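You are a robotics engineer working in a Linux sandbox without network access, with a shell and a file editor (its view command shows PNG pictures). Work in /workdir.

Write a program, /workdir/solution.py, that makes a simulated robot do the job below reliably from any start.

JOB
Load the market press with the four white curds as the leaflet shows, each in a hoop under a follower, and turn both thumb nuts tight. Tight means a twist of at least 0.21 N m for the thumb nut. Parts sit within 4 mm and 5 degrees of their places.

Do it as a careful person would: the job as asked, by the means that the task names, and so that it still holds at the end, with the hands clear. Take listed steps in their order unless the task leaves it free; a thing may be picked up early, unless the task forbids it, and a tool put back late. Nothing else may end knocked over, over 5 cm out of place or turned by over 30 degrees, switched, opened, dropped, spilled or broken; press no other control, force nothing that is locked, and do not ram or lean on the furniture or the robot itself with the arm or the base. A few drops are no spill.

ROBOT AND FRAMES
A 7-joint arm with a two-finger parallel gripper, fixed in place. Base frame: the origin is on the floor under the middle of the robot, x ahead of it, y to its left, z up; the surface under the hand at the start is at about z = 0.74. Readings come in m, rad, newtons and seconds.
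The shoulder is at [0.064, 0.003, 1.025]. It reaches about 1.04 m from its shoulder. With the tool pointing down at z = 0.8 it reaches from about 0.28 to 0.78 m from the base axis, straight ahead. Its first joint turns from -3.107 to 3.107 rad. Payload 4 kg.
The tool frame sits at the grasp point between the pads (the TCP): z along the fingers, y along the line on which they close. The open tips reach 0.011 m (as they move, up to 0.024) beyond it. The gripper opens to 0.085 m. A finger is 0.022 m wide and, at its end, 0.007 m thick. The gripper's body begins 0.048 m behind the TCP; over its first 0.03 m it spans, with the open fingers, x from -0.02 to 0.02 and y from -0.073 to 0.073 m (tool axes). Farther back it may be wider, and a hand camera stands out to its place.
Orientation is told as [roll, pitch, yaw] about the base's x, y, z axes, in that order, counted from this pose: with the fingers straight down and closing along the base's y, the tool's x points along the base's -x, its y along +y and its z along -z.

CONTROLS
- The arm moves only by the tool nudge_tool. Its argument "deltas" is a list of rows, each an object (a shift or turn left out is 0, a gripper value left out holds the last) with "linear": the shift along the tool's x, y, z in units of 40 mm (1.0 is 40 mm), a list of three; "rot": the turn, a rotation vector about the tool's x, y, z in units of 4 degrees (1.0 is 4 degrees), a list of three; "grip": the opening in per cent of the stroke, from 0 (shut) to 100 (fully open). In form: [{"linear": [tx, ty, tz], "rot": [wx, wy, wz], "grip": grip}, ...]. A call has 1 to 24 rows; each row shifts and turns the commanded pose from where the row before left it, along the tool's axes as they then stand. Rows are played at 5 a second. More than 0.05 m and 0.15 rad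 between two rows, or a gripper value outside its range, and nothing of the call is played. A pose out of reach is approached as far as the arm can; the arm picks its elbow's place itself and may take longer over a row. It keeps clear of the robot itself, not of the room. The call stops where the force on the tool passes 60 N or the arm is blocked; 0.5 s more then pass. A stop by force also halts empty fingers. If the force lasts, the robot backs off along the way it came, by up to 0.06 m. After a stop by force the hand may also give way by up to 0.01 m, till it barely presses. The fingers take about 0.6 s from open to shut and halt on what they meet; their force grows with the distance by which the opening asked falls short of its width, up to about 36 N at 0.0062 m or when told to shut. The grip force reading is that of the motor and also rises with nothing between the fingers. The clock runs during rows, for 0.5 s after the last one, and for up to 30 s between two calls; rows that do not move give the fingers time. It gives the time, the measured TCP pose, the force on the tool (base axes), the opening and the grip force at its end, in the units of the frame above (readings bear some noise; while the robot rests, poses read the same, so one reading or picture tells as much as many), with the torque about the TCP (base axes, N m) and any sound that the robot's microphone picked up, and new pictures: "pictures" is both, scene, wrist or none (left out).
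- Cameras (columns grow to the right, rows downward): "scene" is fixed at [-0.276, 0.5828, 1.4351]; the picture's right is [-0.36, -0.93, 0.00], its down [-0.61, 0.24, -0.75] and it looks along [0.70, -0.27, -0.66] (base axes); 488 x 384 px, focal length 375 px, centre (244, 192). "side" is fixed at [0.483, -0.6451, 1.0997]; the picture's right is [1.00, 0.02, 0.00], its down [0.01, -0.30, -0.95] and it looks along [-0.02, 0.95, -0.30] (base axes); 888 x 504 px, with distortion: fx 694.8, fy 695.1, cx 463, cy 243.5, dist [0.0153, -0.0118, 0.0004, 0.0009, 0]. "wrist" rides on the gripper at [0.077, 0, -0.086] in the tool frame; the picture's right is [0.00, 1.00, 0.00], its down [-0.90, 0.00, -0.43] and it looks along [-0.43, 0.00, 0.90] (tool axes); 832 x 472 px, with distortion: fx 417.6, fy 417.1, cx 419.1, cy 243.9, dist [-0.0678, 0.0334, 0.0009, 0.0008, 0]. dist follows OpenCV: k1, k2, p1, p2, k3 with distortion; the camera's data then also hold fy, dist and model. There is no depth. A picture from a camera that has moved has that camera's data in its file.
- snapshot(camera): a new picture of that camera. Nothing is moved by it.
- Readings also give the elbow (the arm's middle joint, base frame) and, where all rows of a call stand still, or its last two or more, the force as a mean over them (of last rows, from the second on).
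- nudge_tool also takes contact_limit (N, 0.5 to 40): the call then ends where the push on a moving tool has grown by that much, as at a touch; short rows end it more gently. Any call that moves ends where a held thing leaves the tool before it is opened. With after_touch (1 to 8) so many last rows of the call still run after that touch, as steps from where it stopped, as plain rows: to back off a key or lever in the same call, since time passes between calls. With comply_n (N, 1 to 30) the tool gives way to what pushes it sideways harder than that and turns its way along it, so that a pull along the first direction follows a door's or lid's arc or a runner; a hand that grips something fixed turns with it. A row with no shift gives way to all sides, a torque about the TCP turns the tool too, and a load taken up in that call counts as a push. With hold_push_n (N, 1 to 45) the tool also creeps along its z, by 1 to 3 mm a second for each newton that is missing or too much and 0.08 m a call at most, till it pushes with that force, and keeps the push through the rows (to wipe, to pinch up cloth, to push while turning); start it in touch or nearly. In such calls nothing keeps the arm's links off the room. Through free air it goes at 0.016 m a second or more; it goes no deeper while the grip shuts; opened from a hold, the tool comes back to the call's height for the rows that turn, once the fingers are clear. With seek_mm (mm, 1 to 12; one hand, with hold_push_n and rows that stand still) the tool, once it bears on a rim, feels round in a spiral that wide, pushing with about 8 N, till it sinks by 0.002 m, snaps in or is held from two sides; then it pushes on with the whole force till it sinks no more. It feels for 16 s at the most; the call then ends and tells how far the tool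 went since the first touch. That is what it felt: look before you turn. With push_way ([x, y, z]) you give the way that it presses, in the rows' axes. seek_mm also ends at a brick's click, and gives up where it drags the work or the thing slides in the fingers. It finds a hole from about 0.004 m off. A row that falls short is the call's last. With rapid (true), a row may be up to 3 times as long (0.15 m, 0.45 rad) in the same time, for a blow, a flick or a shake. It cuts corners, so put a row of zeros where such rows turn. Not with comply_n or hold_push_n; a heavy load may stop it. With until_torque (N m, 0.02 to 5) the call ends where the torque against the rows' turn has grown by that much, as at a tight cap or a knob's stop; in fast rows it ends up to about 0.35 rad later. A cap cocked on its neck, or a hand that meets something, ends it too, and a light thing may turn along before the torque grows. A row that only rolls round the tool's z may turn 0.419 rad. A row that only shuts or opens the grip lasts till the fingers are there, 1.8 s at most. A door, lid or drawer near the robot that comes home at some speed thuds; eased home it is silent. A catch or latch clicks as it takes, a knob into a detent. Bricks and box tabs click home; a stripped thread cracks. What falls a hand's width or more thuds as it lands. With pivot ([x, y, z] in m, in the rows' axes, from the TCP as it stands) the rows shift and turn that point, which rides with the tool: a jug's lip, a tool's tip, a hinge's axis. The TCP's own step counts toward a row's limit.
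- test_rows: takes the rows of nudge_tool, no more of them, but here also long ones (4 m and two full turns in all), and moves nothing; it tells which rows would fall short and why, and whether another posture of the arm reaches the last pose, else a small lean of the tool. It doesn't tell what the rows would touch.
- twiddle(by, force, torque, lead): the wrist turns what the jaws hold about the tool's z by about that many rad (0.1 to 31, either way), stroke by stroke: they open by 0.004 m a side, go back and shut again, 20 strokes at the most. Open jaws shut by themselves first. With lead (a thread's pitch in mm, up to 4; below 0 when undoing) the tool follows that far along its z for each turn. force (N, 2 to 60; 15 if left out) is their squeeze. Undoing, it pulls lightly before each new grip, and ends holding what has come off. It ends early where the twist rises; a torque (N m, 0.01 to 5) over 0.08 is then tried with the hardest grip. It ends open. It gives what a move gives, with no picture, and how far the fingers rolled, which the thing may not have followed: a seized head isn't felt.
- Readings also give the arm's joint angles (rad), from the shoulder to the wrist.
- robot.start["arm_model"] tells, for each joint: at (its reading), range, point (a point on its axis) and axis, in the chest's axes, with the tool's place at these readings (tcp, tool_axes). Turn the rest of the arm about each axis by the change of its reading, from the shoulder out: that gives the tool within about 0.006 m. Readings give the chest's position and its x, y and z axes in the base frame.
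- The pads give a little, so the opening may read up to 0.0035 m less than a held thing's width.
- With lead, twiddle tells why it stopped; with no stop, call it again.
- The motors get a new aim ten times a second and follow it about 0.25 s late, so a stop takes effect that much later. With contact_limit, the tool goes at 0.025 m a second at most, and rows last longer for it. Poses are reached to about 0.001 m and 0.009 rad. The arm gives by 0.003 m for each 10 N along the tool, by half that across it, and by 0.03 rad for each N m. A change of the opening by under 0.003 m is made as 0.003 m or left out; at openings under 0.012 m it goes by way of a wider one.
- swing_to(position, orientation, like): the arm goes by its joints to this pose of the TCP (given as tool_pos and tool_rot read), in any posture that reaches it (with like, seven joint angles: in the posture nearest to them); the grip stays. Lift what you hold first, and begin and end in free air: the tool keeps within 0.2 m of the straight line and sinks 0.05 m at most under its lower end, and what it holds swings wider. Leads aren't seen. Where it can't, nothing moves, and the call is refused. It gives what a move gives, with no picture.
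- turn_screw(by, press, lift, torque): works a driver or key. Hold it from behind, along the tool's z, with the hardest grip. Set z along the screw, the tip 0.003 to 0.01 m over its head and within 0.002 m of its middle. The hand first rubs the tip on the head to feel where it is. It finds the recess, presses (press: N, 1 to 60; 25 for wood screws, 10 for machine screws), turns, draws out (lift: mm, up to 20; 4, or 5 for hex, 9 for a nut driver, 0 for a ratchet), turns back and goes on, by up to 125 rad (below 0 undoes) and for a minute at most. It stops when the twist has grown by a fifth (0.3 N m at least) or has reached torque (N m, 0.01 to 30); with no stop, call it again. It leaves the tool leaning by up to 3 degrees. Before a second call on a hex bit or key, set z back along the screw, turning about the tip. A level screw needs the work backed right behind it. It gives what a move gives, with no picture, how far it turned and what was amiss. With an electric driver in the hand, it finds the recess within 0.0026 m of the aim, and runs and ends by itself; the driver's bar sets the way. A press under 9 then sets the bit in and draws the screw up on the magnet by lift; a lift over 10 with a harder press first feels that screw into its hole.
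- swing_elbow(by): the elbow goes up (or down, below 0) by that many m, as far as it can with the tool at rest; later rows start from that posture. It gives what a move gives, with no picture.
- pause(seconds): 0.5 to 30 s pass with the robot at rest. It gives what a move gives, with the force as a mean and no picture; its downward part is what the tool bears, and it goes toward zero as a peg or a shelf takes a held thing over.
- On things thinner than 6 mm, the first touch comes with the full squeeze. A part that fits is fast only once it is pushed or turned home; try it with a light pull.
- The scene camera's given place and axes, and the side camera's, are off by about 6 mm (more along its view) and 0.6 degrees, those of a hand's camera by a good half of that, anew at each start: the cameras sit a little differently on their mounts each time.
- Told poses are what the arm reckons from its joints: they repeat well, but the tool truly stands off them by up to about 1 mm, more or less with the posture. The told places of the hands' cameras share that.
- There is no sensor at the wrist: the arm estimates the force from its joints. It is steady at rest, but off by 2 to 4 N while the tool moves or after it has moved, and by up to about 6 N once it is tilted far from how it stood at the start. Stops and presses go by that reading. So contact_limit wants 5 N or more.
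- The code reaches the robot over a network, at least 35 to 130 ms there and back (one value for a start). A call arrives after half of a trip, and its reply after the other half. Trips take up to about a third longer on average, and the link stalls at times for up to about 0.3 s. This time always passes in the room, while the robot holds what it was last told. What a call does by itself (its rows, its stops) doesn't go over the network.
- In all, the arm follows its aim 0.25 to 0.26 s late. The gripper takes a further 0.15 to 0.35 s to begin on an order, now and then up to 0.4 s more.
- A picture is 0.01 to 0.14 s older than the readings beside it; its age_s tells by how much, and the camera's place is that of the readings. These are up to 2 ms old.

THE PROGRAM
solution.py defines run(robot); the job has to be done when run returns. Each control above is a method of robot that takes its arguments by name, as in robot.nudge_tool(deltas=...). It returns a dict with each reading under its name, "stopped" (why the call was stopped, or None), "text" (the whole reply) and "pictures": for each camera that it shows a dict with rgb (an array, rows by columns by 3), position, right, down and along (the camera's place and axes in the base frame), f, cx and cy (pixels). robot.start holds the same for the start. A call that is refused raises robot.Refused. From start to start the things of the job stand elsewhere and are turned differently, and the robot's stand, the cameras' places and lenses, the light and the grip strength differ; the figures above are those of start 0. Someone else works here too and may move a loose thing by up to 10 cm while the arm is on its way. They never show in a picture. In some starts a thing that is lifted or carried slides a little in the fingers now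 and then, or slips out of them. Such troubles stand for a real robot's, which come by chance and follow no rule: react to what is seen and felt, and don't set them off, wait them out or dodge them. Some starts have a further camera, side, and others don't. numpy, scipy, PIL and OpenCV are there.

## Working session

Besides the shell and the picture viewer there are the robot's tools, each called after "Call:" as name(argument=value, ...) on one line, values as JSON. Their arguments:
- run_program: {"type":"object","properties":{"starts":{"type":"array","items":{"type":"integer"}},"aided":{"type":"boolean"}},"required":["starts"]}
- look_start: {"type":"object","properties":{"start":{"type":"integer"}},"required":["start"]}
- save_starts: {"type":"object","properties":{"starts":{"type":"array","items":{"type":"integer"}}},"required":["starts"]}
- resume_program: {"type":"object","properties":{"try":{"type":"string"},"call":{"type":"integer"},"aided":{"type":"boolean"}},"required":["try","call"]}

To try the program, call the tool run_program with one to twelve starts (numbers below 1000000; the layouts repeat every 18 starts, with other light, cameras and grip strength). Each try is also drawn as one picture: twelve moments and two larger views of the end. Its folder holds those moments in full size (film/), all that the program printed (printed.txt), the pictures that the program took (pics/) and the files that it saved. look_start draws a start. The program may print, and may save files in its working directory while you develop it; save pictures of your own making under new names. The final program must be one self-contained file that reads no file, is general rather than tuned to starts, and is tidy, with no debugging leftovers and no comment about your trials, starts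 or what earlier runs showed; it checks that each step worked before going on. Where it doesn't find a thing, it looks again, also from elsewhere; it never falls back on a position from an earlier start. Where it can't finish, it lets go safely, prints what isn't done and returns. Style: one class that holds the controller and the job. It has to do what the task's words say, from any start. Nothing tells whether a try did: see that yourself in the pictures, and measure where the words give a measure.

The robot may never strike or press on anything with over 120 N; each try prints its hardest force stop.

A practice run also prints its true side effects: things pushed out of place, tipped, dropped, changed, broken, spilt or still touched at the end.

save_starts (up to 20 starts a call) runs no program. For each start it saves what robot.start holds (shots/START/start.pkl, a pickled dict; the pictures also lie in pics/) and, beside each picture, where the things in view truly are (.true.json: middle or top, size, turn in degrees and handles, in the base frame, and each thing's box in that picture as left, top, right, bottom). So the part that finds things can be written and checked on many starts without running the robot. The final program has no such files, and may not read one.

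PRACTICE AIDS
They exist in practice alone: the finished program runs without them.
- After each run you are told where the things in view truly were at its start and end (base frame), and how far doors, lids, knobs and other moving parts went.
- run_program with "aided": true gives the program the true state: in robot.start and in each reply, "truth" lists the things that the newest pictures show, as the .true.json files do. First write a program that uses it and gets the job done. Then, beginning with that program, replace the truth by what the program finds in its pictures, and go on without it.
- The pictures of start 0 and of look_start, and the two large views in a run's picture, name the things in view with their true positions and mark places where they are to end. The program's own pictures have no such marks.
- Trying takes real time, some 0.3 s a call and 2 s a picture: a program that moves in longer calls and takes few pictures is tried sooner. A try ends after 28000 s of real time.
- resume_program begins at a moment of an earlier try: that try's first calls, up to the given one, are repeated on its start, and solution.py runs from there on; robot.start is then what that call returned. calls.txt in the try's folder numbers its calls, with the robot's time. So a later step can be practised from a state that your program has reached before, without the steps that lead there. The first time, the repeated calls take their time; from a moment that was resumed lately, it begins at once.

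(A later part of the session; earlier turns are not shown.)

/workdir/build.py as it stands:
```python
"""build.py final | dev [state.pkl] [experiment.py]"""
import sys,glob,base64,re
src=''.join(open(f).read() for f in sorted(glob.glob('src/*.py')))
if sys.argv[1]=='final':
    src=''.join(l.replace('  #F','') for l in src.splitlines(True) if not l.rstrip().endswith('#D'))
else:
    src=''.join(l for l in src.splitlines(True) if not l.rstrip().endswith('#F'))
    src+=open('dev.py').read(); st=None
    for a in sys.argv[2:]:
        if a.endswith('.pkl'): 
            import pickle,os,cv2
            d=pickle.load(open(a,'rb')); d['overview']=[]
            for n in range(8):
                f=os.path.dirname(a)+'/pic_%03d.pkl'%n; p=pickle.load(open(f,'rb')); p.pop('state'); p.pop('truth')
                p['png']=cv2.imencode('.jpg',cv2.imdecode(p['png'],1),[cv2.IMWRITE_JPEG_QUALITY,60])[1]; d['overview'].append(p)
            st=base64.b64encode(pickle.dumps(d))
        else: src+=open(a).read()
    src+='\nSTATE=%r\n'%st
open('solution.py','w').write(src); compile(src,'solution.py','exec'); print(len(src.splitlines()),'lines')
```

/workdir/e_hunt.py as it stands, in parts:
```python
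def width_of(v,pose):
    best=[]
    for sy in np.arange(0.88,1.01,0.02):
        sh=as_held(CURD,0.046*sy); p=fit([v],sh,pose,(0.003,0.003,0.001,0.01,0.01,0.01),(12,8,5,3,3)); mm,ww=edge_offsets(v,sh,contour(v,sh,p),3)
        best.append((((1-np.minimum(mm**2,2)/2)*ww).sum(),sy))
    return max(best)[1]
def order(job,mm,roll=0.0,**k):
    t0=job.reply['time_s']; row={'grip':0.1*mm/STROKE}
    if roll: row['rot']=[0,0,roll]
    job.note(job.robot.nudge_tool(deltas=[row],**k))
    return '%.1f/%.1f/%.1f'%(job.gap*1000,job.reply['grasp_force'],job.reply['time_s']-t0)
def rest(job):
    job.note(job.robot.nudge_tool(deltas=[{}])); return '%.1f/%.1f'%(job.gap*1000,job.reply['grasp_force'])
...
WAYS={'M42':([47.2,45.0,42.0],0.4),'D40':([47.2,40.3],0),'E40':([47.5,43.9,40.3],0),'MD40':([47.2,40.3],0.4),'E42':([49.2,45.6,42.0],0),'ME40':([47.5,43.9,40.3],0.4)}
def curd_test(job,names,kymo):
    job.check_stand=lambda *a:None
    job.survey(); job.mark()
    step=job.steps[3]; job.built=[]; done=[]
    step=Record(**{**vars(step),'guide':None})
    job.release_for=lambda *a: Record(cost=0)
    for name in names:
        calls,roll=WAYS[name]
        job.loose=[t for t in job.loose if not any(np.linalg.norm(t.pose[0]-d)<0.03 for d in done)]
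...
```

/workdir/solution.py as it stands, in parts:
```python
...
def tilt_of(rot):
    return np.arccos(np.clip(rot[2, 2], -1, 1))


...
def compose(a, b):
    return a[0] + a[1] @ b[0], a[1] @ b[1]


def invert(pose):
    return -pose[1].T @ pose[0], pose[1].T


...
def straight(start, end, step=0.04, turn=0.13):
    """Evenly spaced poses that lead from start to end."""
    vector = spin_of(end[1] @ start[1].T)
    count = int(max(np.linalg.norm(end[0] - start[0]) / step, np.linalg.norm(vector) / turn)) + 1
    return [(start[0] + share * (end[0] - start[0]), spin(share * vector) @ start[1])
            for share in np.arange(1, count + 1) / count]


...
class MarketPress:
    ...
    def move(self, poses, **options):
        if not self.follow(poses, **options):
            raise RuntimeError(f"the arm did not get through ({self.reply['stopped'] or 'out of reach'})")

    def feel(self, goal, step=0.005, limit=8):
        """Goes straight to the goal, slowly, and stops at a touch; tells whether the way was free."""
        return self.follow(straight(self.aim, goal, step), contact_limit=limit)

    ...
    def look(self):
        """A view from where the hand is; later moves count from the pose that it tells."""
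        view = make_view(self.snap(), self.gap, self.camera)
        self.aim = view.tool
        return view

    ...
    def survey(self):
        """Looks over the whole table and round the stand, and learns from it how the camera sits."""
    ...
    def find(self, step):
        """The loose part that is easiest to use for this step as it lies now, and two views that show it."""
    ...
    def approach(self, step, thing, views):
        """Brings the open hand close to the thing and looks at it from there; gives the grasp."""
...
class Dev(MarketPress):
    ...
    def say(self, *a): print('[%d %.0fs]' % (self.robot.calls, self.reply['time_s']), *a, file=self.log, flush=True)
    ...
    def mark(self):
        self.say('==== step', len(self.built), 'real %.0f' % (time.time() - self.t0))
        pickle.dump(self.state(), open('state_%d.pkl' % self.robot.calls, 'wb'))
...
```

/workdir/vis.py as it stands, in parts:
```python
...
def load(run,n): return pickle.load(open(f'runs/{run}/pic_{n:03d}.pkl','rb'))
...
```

```bash
cd /workdir; grep -h AIR runs/024_start1/log.txt | cut -d' ' -f4- | sort -s -k1,1n | awk '{c[$1]++; if(c[$1]<=6) print}'
```

```text
1.5 50.4/0.1/1.1 50.4/0.1/0.8 47.2/0.3/1.2 47.2/0.0/0.8 >47.2/0.0
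1.5 50.4/0.2/1.2 50.4/0.1/0.7 47.2/0.0/1.3 47.2/0.0/0.8 >47.2/0.1
1.5 50.4/0.1/1.2 50.4/0.1/0.7 47.2/0.1/1.3 47.2/0.0/0.7 >47.2/0.1
1.5 50.4/0.0/1.1 50.4/0.0/0.8 47.2/0.1/1.2 47.2/0.0/0.8 >47.2/0.1
1.5 50.4/0.0/1.0 50.4/0.0/0.7 47.2/0.1/1.3 47.2/0.1/0.7 >47.2/0.1
1.5 50.4/0.0/1.1 50.4/0.0/0.8 47.2/0.1/1.2 47.2/0.1/0.8 >47.2/0.0
2.0 50.4/0.0/1.2 47.2/0.1/1.2 47.2/0.0/0.8 44.5/0.0/1.3 >44.5/0.0
2.0 50.4/0.2/1.1 47.2/0.0/1.3 47.2/0.1/0.7 44.5/0.1/1.3 >44.5/0.0
2.0 50.4/0.0/1.2 47.2/0.0/1.2 47.2/0.0/0.8 44.5/0.0/1.2 >44.5/0.0
2.0 50.4/0.0/1.2 47.2/0.1/1.2 47.2/0.0/0.8 44.5/0.1/1.3 >44.5/0.1
2.0 50.4/0.0/1.2 47.2/0.0/1.3 47.2/0.1/0.7 44.5/0.1/1.3 >44.5/0.0
2.0 50.4/0.1/1.0 47.2/0.1/1.2 47.2/0.0/0.8 44.5/0.0/1.2 >44.5/0.1
2.3 50.4/0.2/1.1 47.2/0.0/1.3 47.2/0.0/0.7 43.2/0.0/1.0 >43.2/0.0
2.3 50.4/0.1/1.2 47.2/0.0/1.2 47.2/0.1/0.8 43.2/0.1/1.1 >43.2/0.0
2.3 50.4/0.1/1.1 47.2/0.0/1.3 47.2/0.0/0.7 43.2/0.2/1.0 >43.2/0.1
2.3 50.4/0.2/1.1 47.2/0.1/1.3 47.2/0.1/0.7 43.2/0.1/1.2 >43.2/0.1
2.3 50.4/0.1/1.1 47.2/0.1/1.3 47.2/0.1/0.8 43.2/0.1/1.1 >43.2/0.1
2.3 50.4/0.1/1.2 47.2/0.0/1.3 47.2/0.1/0.7 43.2/0.2/1.0 >43.2/0.0
2.6 50.4/0.1/1.2 47.2/0.1/1.2 44.5/0.0/1.3 41.2/0.0/1.2 >41.2/0.1
2.6 50.4/0.0/1.1 47.2/0.0/1.3 44.5/0.1/1.2 41.2/0.1/1.3 >41.2/0.2
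2.6 50.4/0.1/1.1 47.2/0.0/1.3 44.5/0.1/1.3 41.2/0.1/1.2 >41.2/0.1
2.6 50.4/0.0/1.0 47.2/0.1/1.2 44.5/0.0/1.3 41.2/0.1/1.2 >41.2/0.0
2.6 50.4/0.1/1.0 47.2/0.0/1.2 44.5/0.1/1.3 41.2/0.1/1.3 >41.2/0.0
2.6 50.4/0.0/1.1 47.2/0.0/1.3 44.5/0.1/1.3 41.2/0.1/1.2 >41.2/0.2
2.9 50.4/0.1/1.4 47.2/0.1/1.2 44.5/0.0/1.4 41.2/0.0/1.2 >41.2/0.1
2.9 50.4/0.1/1.2 47.2/0.0/1.2 44.5/0.0/1.3 41.2/0.0/1.2 >41.2/0.1
2.9 50.4/0.1/1.2 47.2/0.1/1.2 44.5/0.1/1.3 41.2/0.1/1.3 >41.2/0.1
2.9 50.4/0.2/1.0 47.2/0.0/1.3 44.5/0.0/1.2 41.2/0.1/1.3 >41.2/0.1
2.9 50.4/0.0/1.1 47.2/0.1/1.3 44.5/0.1/1.2 41.2/0.2/1.3 >41.2/0.0
2.9 50.4/0.2/1.2 47.2/0.1/1.2 44.5/0.1/1.3 41.2/0.1/1.2 >41.2/0.1
3.1 50.4/0.1/1.1 47.2/0.0/1.3 44.5/0.0/1.2 41.2/0.1/1.3 >41.2/0.0
3.1 50.4/0.0/1.2 47.2/0.1/1.3 44.5/0.0/1.2 41.2/0.1/1.3 >41.2/0.1
3.1 50.4/0.1/1.1 47.2/0.1/1.3 44.5/0.1/1.3 41.2/0.1/1.4 >41.2/0.1
3.1 50.4/0.1/1.1 47.2/0.0/1.3 44.5/0.1/1.2 41.2/0.0/1.3 >41.2/0.1
3.1 50.4/0.1/1.2 47.2/0.0/1.2 44.5/0.1/1.3 41.2/0.1/1.2 >41.2/0.1
3.1 50.4/0.1/1.1 47.2/0.0/1.3 44.5/0.1/1.2 41.2/0.0/1.3 >41.2/0.1
3.4 50.4/0.1/1.2 46.4/0.1/1.2 43.2/0.0/1.3 40.3/0.0/1.2 >40.3/0.1
3.4 50.4/0.0/1.1 46.4/0.0/1.3 43.2/0.1/1.2 40.3/0.1/1.3 >40.3/0.2
3.4 50.4/0.0/1.2 46.4/0.1/1.3 43.2/0.1/1.2 40.3/0.1/1.3 >40.3/0.0
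3.4 50.4/0.0/1.2 46.4/0.0/1.2 43.2/0.0/1.3 40.3/0.1/1.2 >40.3/0.0
3.4 50.4/0.1/1.3 46.4/0.3/1.3 43.2/0.2/1.2 40.3/0.0/1.3 >40.3/0.0
3.4 50.4/0.2/1.0 46.4/0.1/1.2 43.2/0.0/1.3 40.3/0.0/1.2 >40.3/0.0
4.0 50.4/0.0/0.9 46.4/0.2/1.2 42.5/0.1/0.9 38.3/0.1/1.0 >38.3/0.0
4.0 50.4/0.1/1.2 46.4/0.1/1.1 42.5/0.1/1.2 38.3/0.2/1.0 >38.3/0.0
4.0 50.4/0.1/1.1 46.4/0.1/1.2 42.5/0.0/1.2 38.3/0.0/1.1 >38.3/0.1
4.0 50.4/0.2/1.2 46.4/0.0/1.6 42.5/0.0/1.1 38.3/0.0/1.2 >38.3/0.0
4.0 50.4/0.1/1.2 46.4/0.1/1.1 42.5/0.1/1.0 38.3/0.1/1.1 >38.3/0.0
4.0 50.4/0.0/1.0 46.4/0.1/0.9 42.5/0.0/1.2 38.3/0.0/1.2 >38.3/0.2
5.0 50.4/0.0/0.9 45.2/0.1/1.0 40.3/0.1/0.9 35.3/0.0/1.2 >35.3/0.0
5.0 50.4/0.1/1.1 45.2/0.0/1.2 40.3/0.0/1.1 35.3/0.1/1.2 >35.3/0.1
5.0 50.4/0.1/1.2 45.2/0.1/1.1 40.3/0.0/1.0 35.3/0.0/0.9 >35.3/0.1
5.0 50.4/0.1/1.1 45.2/0.0/1.0 40.3/0.0/1.1 35.3/0.1/1.2 >35.3/0.1
5.0 50.4/0.0/1.2 45.2/0.0/0.9 40.3/0.1/1.4 35.3/0.1/1.0 >35.3/0.0
5.0 50.4/0.0/1.1 45.2/0.1/1.2 40.3/0.1/0.9 35.3/0.0/1.0 >35.3/0.0
```

```bash
cd /workdir && grep -h AIR runs/024_start2/log.txt | cut -d' ' -f4- | sort -s -k1,1n | awk '{c[$1]++; if(c[$1]<=4) print}'
```

```text
1.5 50.4/0.1/1.2 50.4/0.0/0.8 >50.4/0.1 47.2/0.1/1.3 >47.2/0.0 47.2/0.0/0.8 >47.2/0.1 >47.2/0.1
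1.5 50.4/0.0/1.2 50.4/0.1/0.8 >50.4/0.1 47.6/0.1/1.3 >47.6/0.0 44.5/0.0/1.3 >44.5/0.1 >44.5/0.1
1.5 50.4/0.0/1.2 47.6/0.0/1.4 >47.6/0.0 47.6/0.0/0.8 >47.6/0.0 44.5/0.0/1.5 >44.5/0.0 >44.5/0.1
1.5 50.8/0.0/1.2 47.6/0.1/1.3 >47.6/0.0 47.6/0.1/0.8 >47.6/0.1 44.9/0.1/1.3 >44.9/0.1 >44.9/0.1
2.0 50.4/0.0/1.3 47.2/0.0/1.3 >47.2/0.0 47.2/0.1/0.8 >47.2/0.1 44.5/0.0/1.3 >44.5/0.1 >44.5/0.0
2.0 50.4/0.1/1.0 47.6/0.0/1.3 >47.6/0.1 47.6/0.1/0.8 >47.6/0.0 44.5/0.2/1.4 >44.5/0.1 >44.5/0.1
2.0 50.4/0.1/1.4 47.6/0.1/1.3 >47.6/0.1 47.6/0.1/0.8 >47.6/0.1 44.5/0.1/1.3 >44.5/0.1 >44.5/0.1
2.0 50.8/0.1/1.2 47.6/0.0/1.4 >47.6/0.1 47.6/0.0/0.8 >47.6/0.0 44.9/0.1/1.3 >44.9/0.0 >44.9/0.0
2.3 50.4/0.0/1.2 47.2/0.1/1.4 >47.2/0.0 44.5/0.0/1.3 >44.5/0.0 44.5/0.1/0.9 >44.5/0.0 >44.5/0.0
2.3 50.4/0.0/1.0 47.6/0.0/1.3 >47.6/0.1 44.5/0.1/1.4 >44.5/0.0 44.5/0.1/0.8 >44.5/0.1 >44.5/0.0
2.3 50.4/0.0/1.2 47.6/0.0/1.3 >47.6/0.1 44.5/0.1/1.3 >44.5/0.0 44.5/0.0/0.8 >44.5/0.1 >44.5/0.1
2.3 50.8/0.0/1.3 47.6/0.1/1.3 >47.6/0.0 44.9/0.2/1.3 >44.9/0.0 44.9/0.0/0.8 >44.9/0.0 >44.9/0.1
2.6 50.4/0.0/1.0 47.2/0.0/1.3 >47.2/0.2 44.5/0.0/1.4 >44.5/0.0 41.2/0.0/1.3 >41.2/0.0 >41.2/0.0
2.6 50.4/0.0/1.3 47.6/0.0/1.3 >47.6/0.1 44.5/0.1/1.3 >44.5/0.0 41.6/0.0/1.4 >41.6/0.0 >41.6/0.1
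2.6 50.4/0.0/1.2 47.6/0.0/1.3 >47.6/0.0 44.5/0.0/1.4 >44.5/0.1 41.6/0.0/1.3 >41.6/0.1 >41.6/0.1
2.6 50.8/0.1/1.2 47.6/0.1/1.3 >47.6/0.1 44.9/0.0/1.3 >44.9/0.0 41.6/0.2/1.3 >41.6/0.0 >41.6/0.1
2.9 50.4/0.1/1.2 47.2/0.1/1.3 >47.2/0.2 44.5/0.0/1.3 >44.5/0.1 41.2/0.1/1.4 >41.2/0.0 >41.2/0.1
2.9 50.4/0.0/1.2 47.6/0.2/1.3 >47.6/0.2 44.5/0.1/1.3 >44.5/0.0 41.6/0.0/1.3 >41.6/0.0 >41.6/0.2
2.9 50.4/0.1/1.2 47.6/0.0/1.4 >47.6/0.0 44.5/0.1/1.3 >44.5/0.0 41.6/0.0/1.3 >41.6/0.1 >41.6/0.0
2.9 49.7/0.1/1.2 46.8/0.0/1.4 >46.8/0.1 43.6/0.0/1.3 >43.6/0.0 40.8/0.1/1.3 >40.8/0.0 >40.8/0.1
3.1 50.4/0.0/1.2 47.2/0.1/1.4 >47.2/0.0 44.5/0.0/1.3 >44.5/0.2 40.4/0.1/1.3 >40.4/0.0 >40.4/0.0
3.1 50.4/0.1/1.2 47.6/0.1/1.3 >47.6/0.1 43.6/0.0/1.3 >43.6/0.0 40.4/0.0/1.4 >40.4/0.1 >40.4/0.0
3.1 50.4/0.1/1.0 46.4/0.0/1.3 >46.4/0.0 43.6/0.0/1.3 >43.6/0.0 40.4/0.0/1.4 >40.4/0.1 >40.4/0.1
3.1 49.7/0.1/1.2 46.8/0.1/1.3 >46.8/0.0 43.6/0.0/1.3 >43.6/0.1 40.8/0.1/1.3 >40.8/0.1 >40.8/0.0
3.4 50.4/0.0/1.2 46.4/0.0/1.3 >46.4/0.1 43.2/0.0/1.3 >43.2/0.0 39.6/0.1/1.4 >39.6/0.0 >39.6/0.0
3.4 50.4/0.0/1.2 46.4/0.1/1.3 >46.4/0.0 43.6/0.1/1.4 >43.6/0.1 39.6/0.0/1.3 >39.6/0.1 >39.6/0.0
3.4 50.4/0.1/1.0 46.4/0.0/1.3 >46.4/0.2 43.6/0.0/1.4 >43.6/0.1 39.6/0.0/1.4 >39.6/0.1 >39.6/0.1
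3.4 49.7/0.0/1.2 46.8/0.1/1.4 >46.8/0.0 43.6/0.0/1.3 >43.6/0.2 39.6/0.2/1.5 >39.6/0.1 >39.6/0.1
4.0 50.4/0.1/1.2 46.4/0.0/1.4 >46.4/0.0 42.4/0.0/1.3 >42.4/0.0 38.4/0.0/1.3 >38.4/0.0 >38.4/0.0
4.0 50.4/0.1/1.3 46.4/0.1/1.3 >46.4/0.1 42.4/0.1/1.3 >42.4/0.1 38.4/0.0/1.3 >38.4/0.1 >38.4/0.0
4.0 50.4/0.0/1.3 46.4/0.0/1.3 >46.4/0.0 42.4/0.1/1.3 >42.4/0.0 37.6/0.0/1.4 >37.6/0.2 >37.6/0.0
4.0 49.7/0.0/1.0 45.6/0.0/1.3 >45.6/0.1 41.6/0.1/1.3 >41.6/0.1 37.6/0.1/1.3 >37.6/0.0 >37.6/0.1
5.0 50.4/0.0/1.3 45.6/0.1/1.3 >45.6/0.0 40.4/0.2/1.3 >40.4/0.0 35.6/0.1/1.4 >35.6/0.0 >35.6/0.0
5.0 50.4/0.0/1.2 45.6/0.0/1.3 >45.6/0.0 40.4/0.0/1.3 >40.4/0.1 35.6/0.1/1.3 >35.6/0.1 >35.6/0.1
5.0 50.8/0.1/1.2 44.9/0.1/1.3 >44.9/0.0 40.8/0.0/1.4 >40.8/0.2 34.8/0.0/1.3 >34.8/0.1 >34.8/0.1
5.0 49.7/0.1/1.2 44.9/0.1/1.4 >44.9/0.0 39.6/0.0/1.3 >39.6/0.1 34.8/0.1/1.3 >34.8/0.1 >34.8/0.0
```

```bash
cd /workdir && cat > hs.py <<'E'
import sys,glob,re,collections
tot=collections.defaultdict(lambda:[0,0])
for d in sorted(glob.glob(f'runs/{sys.argv[1]}*')):
    by=collections.OrderedDict()
    for l in open(d+'/log.txt'):
        if 'RESULT' in l:
            w=l.split(); by.setdefault((w[3],w[4]),[]).append(w[5:])
    for (name,t),rows in by.items():
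        s=''
        for r in rows[:int(sys.argv[2])]:
            calls=[x for x in r if x[0] not in '>[']; rests=[x for x in r if x[0]=='>'][-2:]
            g,f,du=map(float,calls[-1].split('/')); gs=[float(x[1:].split('/')[0]) for x in rests]
            bad=max(abs(x-g) for x in gs)>0.9 or du>1.65 or f>5
            s+=' '+('*' if bad else '')+calls[-1]+(''.join(rests) if bad else '')+''.join(x for x in r if x[0]=='[')
        print(d[9:],name,t,s)
E
python3 hs.py 024 12 | sort -k2,2 -s
```

```text
start20 D40 t0  41.2/2.1/1.4 40.9/2.4/1.2 41.5/2.3/1.2 40.9/3.5/1.2 41.2/1.7/1.2 *41.2/2.1/2.1>41.2/2.3>41.2/2.5[100] 40.9/2.4/1.1 41.2/2.0/1.2 *41.2/2.3/2.2>41.2/2.2>41.2/2.2 40.9/3.1/1.2 41.5/2.4/1.0 *41.2/2.4/2.0>41.2/2.0>41.2/1.8[100]
start30 D40 t0  *40.8/1.5/1.9>40.4/0.2>40.4/1.0 39.6/1.8/1.3 39.3/2.0/1.4 40.4/0.9/1.1 39.6/1.5/1.1 39.3/1.6/1.4[94]
start35 D40 t0  *41.3/4.9/2.1>41.3/1.0>41.3/1.1 38.7/3.0/1.4 *41.6/0.6/2.1>41.9/2.6>40.3/2.7 41.3/2.7/1.2 *41.6/5.9/1.9>40.8/1.5>40.8/1.4 *37.6/15.2/1.4>41.6/0.8>41.6/1.0[96]
start36 D40 t19  41.5/3.2/1.0 41.3/3.2/0.9 41.3/2.4/1.2 41.3/3.0/0.9 *41.3/0.6/1.9>41.3/0.5>41.3/1.2 *40.8/2.3/1.9>40.8/1.0>40.8/1.1[96]
start37 D40 t0  41.1/2.1/1.2 40.8/2.5/1.2 40.1/3.9/1.6 *40.8/0.1/1.9>40.8/0.9>40.8/0.4 39.1/1.6/1.3 40.5/1.0/1.2[92]
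start52 D40 t0  40.7/2.1/1.2 39.5/3.3/1.2 41.0/1.7/1.2 40.7/2.0/1.0 39.9/3.0/1.6 39.9/2.8/1.4[100] 39.9/2.8/1.4 39.9/2.7/1.4 39.9/2.7/1.4 40.7/1.9/1.2 40.3/2.5/1.4 40.7/1.7/1.2[100]
start20 E40 t0  41.2/2.0/1.1 40.9/2.3/1.2 40.9/3.0/1.0 40.9/2.9/1.0 *41.2/6.4/1.2>40.3/0.1>40.9/0.6 40.9/1.1/1.3[92]
start30 E40 t0  40.8/0.1/1.6 40.0/1.4/1.3 40.0/2.2/1.3 39.6/2.0/1.4 39.6/0.9/1.5 40.0/1.3/1.3[94]
start35 E40 t18  *40.8/0.4/1.9>41.3/0.7>41.3/1.2 *49.6/0.1/1.7>40.3/2.4>40.3/1.6 *50.4/0.1/1.5>40.8/1.4>40.8/1.5 39.2/2.8/1.4 40.8/1.9/1.3 *35.2/9.2/1.3>41.3/1.2>41.3/0.8[94]
start37 E40 t0  40.5/2.8/1.2 40.1/2.5/1.0 39.4/3.0/1.2 39.4/3.5/1.0 39.4/3.1/1.2 40.1/2.3/1.2[98] 40.1/2.5/1.2 *40.5/0.6/1.7>40.5/0.8>40.5/1.1 *40.1/10.1/1.0>41.5/0.0>50.7/0.9 40.8/1.1/1.3 39.4/1.5/1.3 *41.1/0.0/2.1>40.8/1.0>40.8/0.7[92]
start38 E40 t0  41.2/2.1/1.1 41.2/0.4/1.5 *43.2/0.1/1.3>42.5/4.7>40.3/1.0 *34.4/9.0/1.4>41.2/0.3>40.9/0.9 40.0/1.6/1.3 40.3/1.5/1.2[94]
start52 E40 t0  41.0/1.9/0.8 40.3/3.0/1.0 *40.7/1.9/1.8>40.3/1.4>40.7/0.8 *34.6/11.4/1.3>41.0/0.9>40.7/0.7 39.9/1.8/1.2 40.3/1.7/1.3[94]
start36 E42 t0  *45.6/2.6/1.4>42.4/0.9>42.4/1.3 41.3/1.9/1.3 42.4/1.3/1.2 *36.7/11.9/1.3>42.8/0.6>42.4/0.2 42.0/1.7/1.2 42.4/1.4/1.3[98] 41.5/2.5/1.3 41.3/1.5/1.2 42.4/1.0/1.3 41.3/2.1/1.3 42.4/0.5/1.3 41.5/1.3/1.3[98]
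start37 E42 t0  *42.2/0.2/1.9>42.2/0.9>42.2/0.3 42.5/0.4/1.3 42.5/0.3/1.3 42.5/0.4/1.3 40.5/1.0/1.3 42.5/0.4/1.3[94]
start38 E42 t0  41.6/2.3/1.3 *38.3/14.3/1.0>42.8/0.8>42.5/0.7 41.6/2.0/1.2 *37.3/11.0/1.3>42.5/0.6>42.5/1.7 *45.5/1.8/1.7>42.5/1.7>42.5/1.4 *36.7/10.1/1.2>42.5/1.1>41.9/1.0[98] *36.7/10.2/1.2>42.8/1.3>42.5/1.3 41.6/1.2/1.3 41.9/1.7/1.3 42.5/0.7/1.2 *37.3/10.0/1.3>42.8/0.6>42.5/0.8 41.9/2.2/1.0[98]
start39 E42 t0  *43.6/0.0/1.8>35.2/9.3>42.4/0.0 42.0/0.9/1.3 42.4/0.1/1.3 41.2/1.8/1.4 41.2/1.0/1.3 41.6/1.6/1.2[96]
start52 E42 t90  41.4/1.9/1.2 41.4/2.0/1.2 41.4/2.4/1.0 *42.6/1.6/2.0>42.6/1.6>42.6/1.9 41.0/1.9/1.2 42.6/1.5/1.5[100] 42.9/1.4/1.0 41.4/2.5/1.2 *43.3/1.2/1.9>42.9/1.5>42.9/0.6 42.2/1.3/1.3 42.6/1.2/1.3 41.4/1.7/1.3[98]
start20 M42 t0  41.8/1.6/1.3 42.5/1.0/1.3 41.8/1.4/1.3 42.5/1.2/1.3 41.8/1.0/1.3 42.5/0.9/1.3[100] 41.8/1.3/1.3 42.5/1.0/1.3 41.8/1.4/1.3 42.5/1.5/1.3 41.8/0.9/1.3 42.5/1.7/1.4[100]
start30 M42 t0  *42.4/0.1/1.7>42.4/0.6>42.4/0.0 41.6/0.3/1.3 41.6/1.0/1.4 42.0/0.5/1.4 41.2/0.6/1.3 41.6/0.5/1.3[94]
start35 M42 t0  *36.8/9.3/1.3>42.9/1.1>42.9/1.4 *44.0/0.1/1.5>42.9/0.9>42.9/1.1 *36.8/9.3/1.3>42.9/1.1>42.9/0.9 *36.8/9.3/1.3>42.9/0.8>42.9/0.8 *37.1/9.3/1.3>43.2/0.9>42.9/1.1 *36.8/9.1/1.3>42.9/1.5>42.9/0.9[100] *41.3/3.0/1.3>50.4/2.8>43.2/1.5 *36.8/9.4/1.3>42.9/1.0>42.9/1.7 *36.8/8.0/1.3>42.9/1.7>42.9/1.4 *44.5/3.1/1.8>42.9/1.1>42.9/1.6 *44.8/0.4/1.3>42.9/1.2>42.9/0.7 *44.0/0.1/1.3>44.0/4.1>41.6/1.6[100]
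start36 M42 t0  42.4/1.8/1.2 42.4/0.2/1.4 *44.4/0.0/1.4>43.2/1.6>42.8/0.0 42.4/0.9/1.3 41.5/2.2/1.3 *43.7/3.7/2.0>43.2/1.7>42.8/1.4[100] 42.4/1.3/1.3 42.4/1.2/1.4 41.5/1.8/1.3 41.5/1.7/1.3 41.3/1.9/1.3 *44.9/0.1/1.4>43.2/1.0>42.8/1.0[100]
start38 M42 t0  41.6/2.1/1.2 41.2/2.4/1.3 *43.9/3.8/1.7>42.8/0.8>42.8/1.0 43.6/0.1/1.2 41.6/1.8/1.2 43.6/0.0/1.5[98] 41.6/1.7/1.3 41.6/1.9/1.2 41.6/1.5/1.3 *36.0/8.4/1.2>43.6/0.1>41.6/1.3 41.2/1.4/1.3 *43.9/1.6/1.4>42.8/0.7>42.5/0.9[98]
start39 M42 t0  *36.0/10.4/1.2>42.8/0.5>42.8/0.3 41.2/1.7/1.3 42.0/1.3/1.3 41.6/1.4/1.2 41.6/1.1/1.3 41.2/1.9/1.3[98] 42.0/1.5/1.3 41.6/1.3/1.3 42.8/0.1/1.6 41.2/1.9/1.3 41.6/1.6/1.3 42.0/1.1/1.3[98]
start20 MD40 t0  41.5/2.1/1.3 40.9/2.4/1.3 39.7/3.7/1.3 41.2/2.5/1.3 41.2/2.8/1.3 *34.1/11.3/1.5>41.2/0.1>37.2/19.9[94]
start30 MD40 t0  *34.5/14.3/1.4>41.6/0.1>42.4/6.2 39.6/2.0/1.3 39.6/1.4/1.4 39.6/1.2/1.3 39.6/1.6/1.3 40.0/2.4/1.3[94]
start35 MD40 t0  41.3/2.6/1.3 41.3/2.4/1.3 38.7/4.4/1.3 39.7/4.0/1.3 *36.0/11.4/1.3>41.6/0.7>41.3/1.4 40.8/1.4/1.3[96]
start38 MD40 t0  *36.7/13.3/1.2>42.5/3.6>40.3/2.3 40.3/2.6/1.3 *36.0/11.5/1.3>41.2/0.3>41.2/0.9 40.3/2.7/1.2 39.6/3.5/1.3 *38.0/16.0/1.2>41.2/0.3>40.9/1.3[94]
start39 MD40 t0  41.2/2.0/1.3 40.8/2.5/1.3 39.2/3.6/1.3 41.2/2.5/1.3 39.6/4.1/1.3 *38.8/22.6/1.3>40.8/0.8>40.4/1.3[94]
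start36 ME40 t0  *43.7/6.7/1.3>40.8/1.8>40.8/0.6 39.1/2.9/1.3 40.4/2.4/1.3 40.8/1.3/1.3 39.6/2.0/1.3 *49.9/0.1/1.3>40.0/1.1>40.0/1.8[96]
start37 ME40 t0  40.1/2.9/1.3 40.1/2.9/1.3 40.1/3.3/1.3 40.1/3.1/1.3 40.1/2.8/1.3 40.1/2.9/1.3[100] 40.1/3.4/1.4 40.1/3.2/1.3 40.1/3.2/1.3 40.1/2.7/1.3 40.1/2.9/1.3 40.1/2.7/1.3[100]
start39 ME40 t23  *34.4/10.6/1.3>40.8/0.1>41.2/0.2 40.4/0.9/1.3 40.8/0.8/1.2 *33.6/9.1/1.3>41.6/0.0>34.4/12.0 39.6/0.8/1.3 40.4/1.2/1.2[92]
start52 ME40 t23  40.3/3.4/1.4 39.5/3.4/1.3 39.9/2.8/1.3 39.5/3.4/1.3 40.3/3.1/1.3 *33.8/9.9/1.3>41.0/0.4>46.7/2.4[92]
```

```bash
cd /workdir && ls runs/024_start35/kymo* && python3 - <<'E'
import pickle,numpy as np,cv2,glob
out=[]
for f in sorted(glob.glob('runs/024_start35/kymo*')):
    s=pickle.load(open(f,'rb'))
    if not out: ref=s[0]
    out.append(np.vstack([a[120:132] for a in s]+[np.zeros((6,440,3),np.uint8)]))
im=np.vstack([ref]+out)
cv2.imwrite('v/a.png',cv2.resize(im[:,:,::-1],None,fx=1.2,fy=1.0))
E
grep RESULT runs/024_start35/log.txt | head -4 | cut -c1-200; grep RESULT runs/024_start30/log.txt | awk '{if($4!=p)print; p=$4}' | cut -c1-200; grep RESULT runs/024_start39/log.txt | awk '{if($4!=p)print; p=$4}' | cut -c1-200; grep "RESULT ME40" runs/024_start37/log.txt | head -3| cut -c1-200
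```

```text
runs/024_start35/kymo_M42_0.pkl
runs/024_start35/kymo_M42_1.pkl
runs/024_start35/kymo_M42_2.pkl
runs/024_start35/kymo_MD40_0.pkl
runs/024_start35/kymo_MD40_1.pkl
runs/024_start35/kymo_MD40_2.pkl
[59 99s] RESULT M42 t0 47.2/0.1/1.2 >47.2/0.1 44.5/0.7/1.3 >44.5/0.7 36.8/9.3/1.3 >42.9/1.1 >42.9/1.4
[79 109s] RESULT M42 t0 47.7/0.1/1.3 >47.7/0.0 44.8/0.4/1.3 >44.8/0.5 44.0/0.1/1.5 >42.9/0.9 >42.9/1.1
[99 118s] RESULT M42 t0 47.7/0.0/1.2 >47.7/0.1 45.1/0.0/1.3 >45.1/0.9 36.8/9.3/1.3 >42.9/1.1 >42.9/0.9
[107 126s] RESULT M42 t0 47.7/0.1/1.3 >47.7/0.0 44.8/0.2/1.2 >44.8/0.5 36.8/9.3/1.3 >42.9/0.8 >42.9/0.8
[47 102s] RESULT M42 t0 47.2/0.2/1.4 >47.2/0.0 44.5/0.6/1.3 >44.5/0.2 42.4/0.1/1.7 >42.4/0.6 >42.4/0.0
[109 174s] RESULT D40 t0 47.2/0.0/1.2 40.8/1.5/1.9 >40.4/0.2 >40.4/1.0
[157 232s] RESULT E40 t0 48.0/0.0/1.2 42.8/1.2/1.4 40.8/0.1/1.6 >40.8/1.0 >40.8/0.5
[210 295s] RESULT MD40 t0 47.6/0.1/1.3 >47.6/0.1 34.5/14.3/1.4 >41.6/0.1 >42.4/6.2
[45 98s] RESULT MD40 t0 47.2/0.1/1.3 >47.2/0.1 41.2/2.0/1.3 >41.2/2.2 >41.2/2.6
[98 161s] RESULT E42 t0 49.6/0.1/1.2 45.6/0.6/1.4 43.6/0.0/1.8 >35.2/9.3 >42.4/0.0
[153 226s] RESULT M42 t0 47.2/0.1/1.3 >47.2/0.1 44.4/0.9/1.3 >44.4/0.1 36.0/10.4/1.2 >42.8/0.5 >42.8/0.3
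[318 402s] RESULT ME40 t23 47.6/0.1/1.3 >47.6/0.0 44.0/0.9/1.3 >44.0/0.8 34.4/10.6/1.3 >40.8/0.1 >41.2/0.2
[101 160s] RESULT ME40 t0 47.3/0.1/1.3 >47.3/0.0 43.2/0.9/1.3 >43.2/1.1 40.1/2.9/1.3 >40.1/2.8 >40.1/2.5
[109 168s] RESULT ME40 t0 47.6/0.0/1.2 >47.6/0.0 43.9/1.6/1.3 >43.9/1.1 40.1/2.9/1.3 >40.1/2.9 >40.1/3.3
[117 176s] RESULT ME40 t0 47.6/0.0/1.3 >47.6/0.0 43.9/1.0/1.3 >43.9/0.7 40.1/3.3/1.3 >40.1/3.6 >40.1/3.9
```

View /workdir/v/a.png

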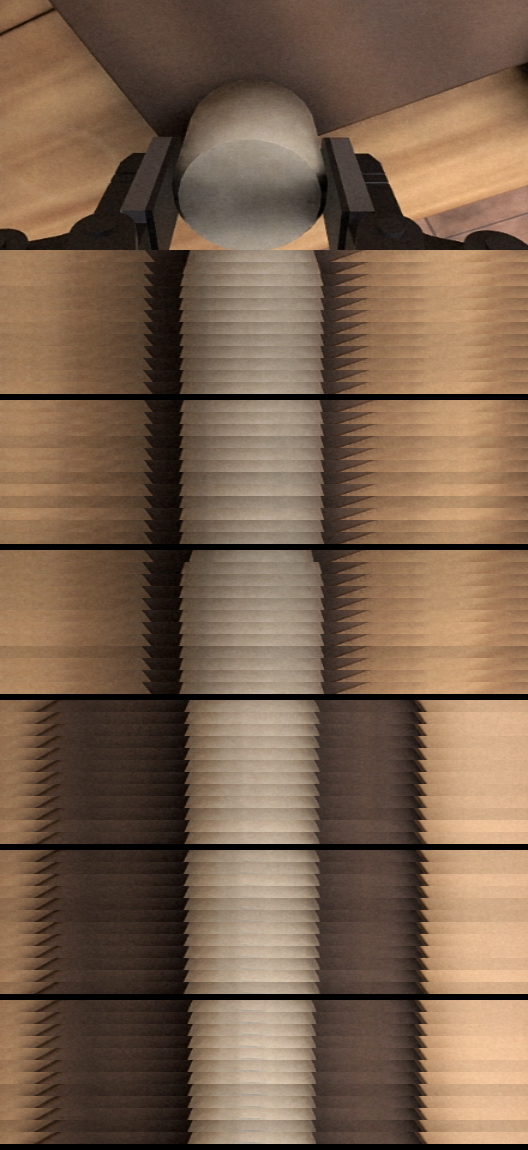

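```bash
cd /workdir && python3 - <<'E'
s=open('e_hunt.py').read()
a=s.index('def air'); b=s.index('def curd_test')
s=s[:a]+'''def curd_test(job,seed):
    rng=np.random.default_rng(seed)
    job.check_stand=lambda *a:None
    job.survey(); job.mark()
    step=job.steps[3]; job.built=[]; done=[]; count=0
    step=Record(**{**vars(step),'guide':None})
    job.release_for=lambda *a: Record(cost=0)
    for c in range(4):
        job.loose=[t for t in job.loose if not any(np.linalg.norm(t.pose[0]-d)<0.03 for d in done)]
        for attempt in range(3):
            try:
                thing,views=job.find(step); grasp=job.approach(step,thing,views); break
            except RuntimeError: pass
        done.append(thing.pose[0])
        job.move(straight(job.aim,grasp.start)); job.feel(grasp.tool)
        pose=compose(grasp.tool,invert(grasp.hold))
        for n in range(200):
            first=rng.uniform(46.0,49.0); out=['%.1f:'%first+order(job,first)]; count+=1; bad=False
            mode=rng.choice([0,0,1,2])
            for k in range(4):
                g=job.gap*1000; d=(rng.uniform(1.8,2.3),rng.uniform(1.8,3.0),rng.uniform(2.3,4.2))[mode]
                if g<43.2 or g-d<41.3: break
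                out.append('%.1f:'%(g-d)+order(job,g-d)); g1=job.gap; du=float(out[-1].split('/')[-1])
                if g-d<46: out[-1]+='>'+rest(job)
                if abs(job.gap-g1)>0.0009 or du>1.55: bad=True; out[-1]+='>'+rest(job); break
            order(job,56); w=1
            if bad or n%12==11: w=width_of(job.look(),pose); out.append('[%.0f]'%(100*w))
            job.say('RESULT',c,'t%.0f'%np.degrees(tilt_of(pose[1])),*out)
            if w<0.97 or count>=75: break
        job.move(straight(job.aim,grasp.start))
        if count>=75: break
def EXPERIMENT(job):
    import re
    curd_test(job,int(re.findall(r'\\d+',os.getcwd())[-1]))
'''
open('e_hunt2.py','w').write(s)
E
python3 build.py dev e_hunt2.py && python3 -c "import ast;ast.parse(open('solution.py').read())"
```

```text
1694 lines
```

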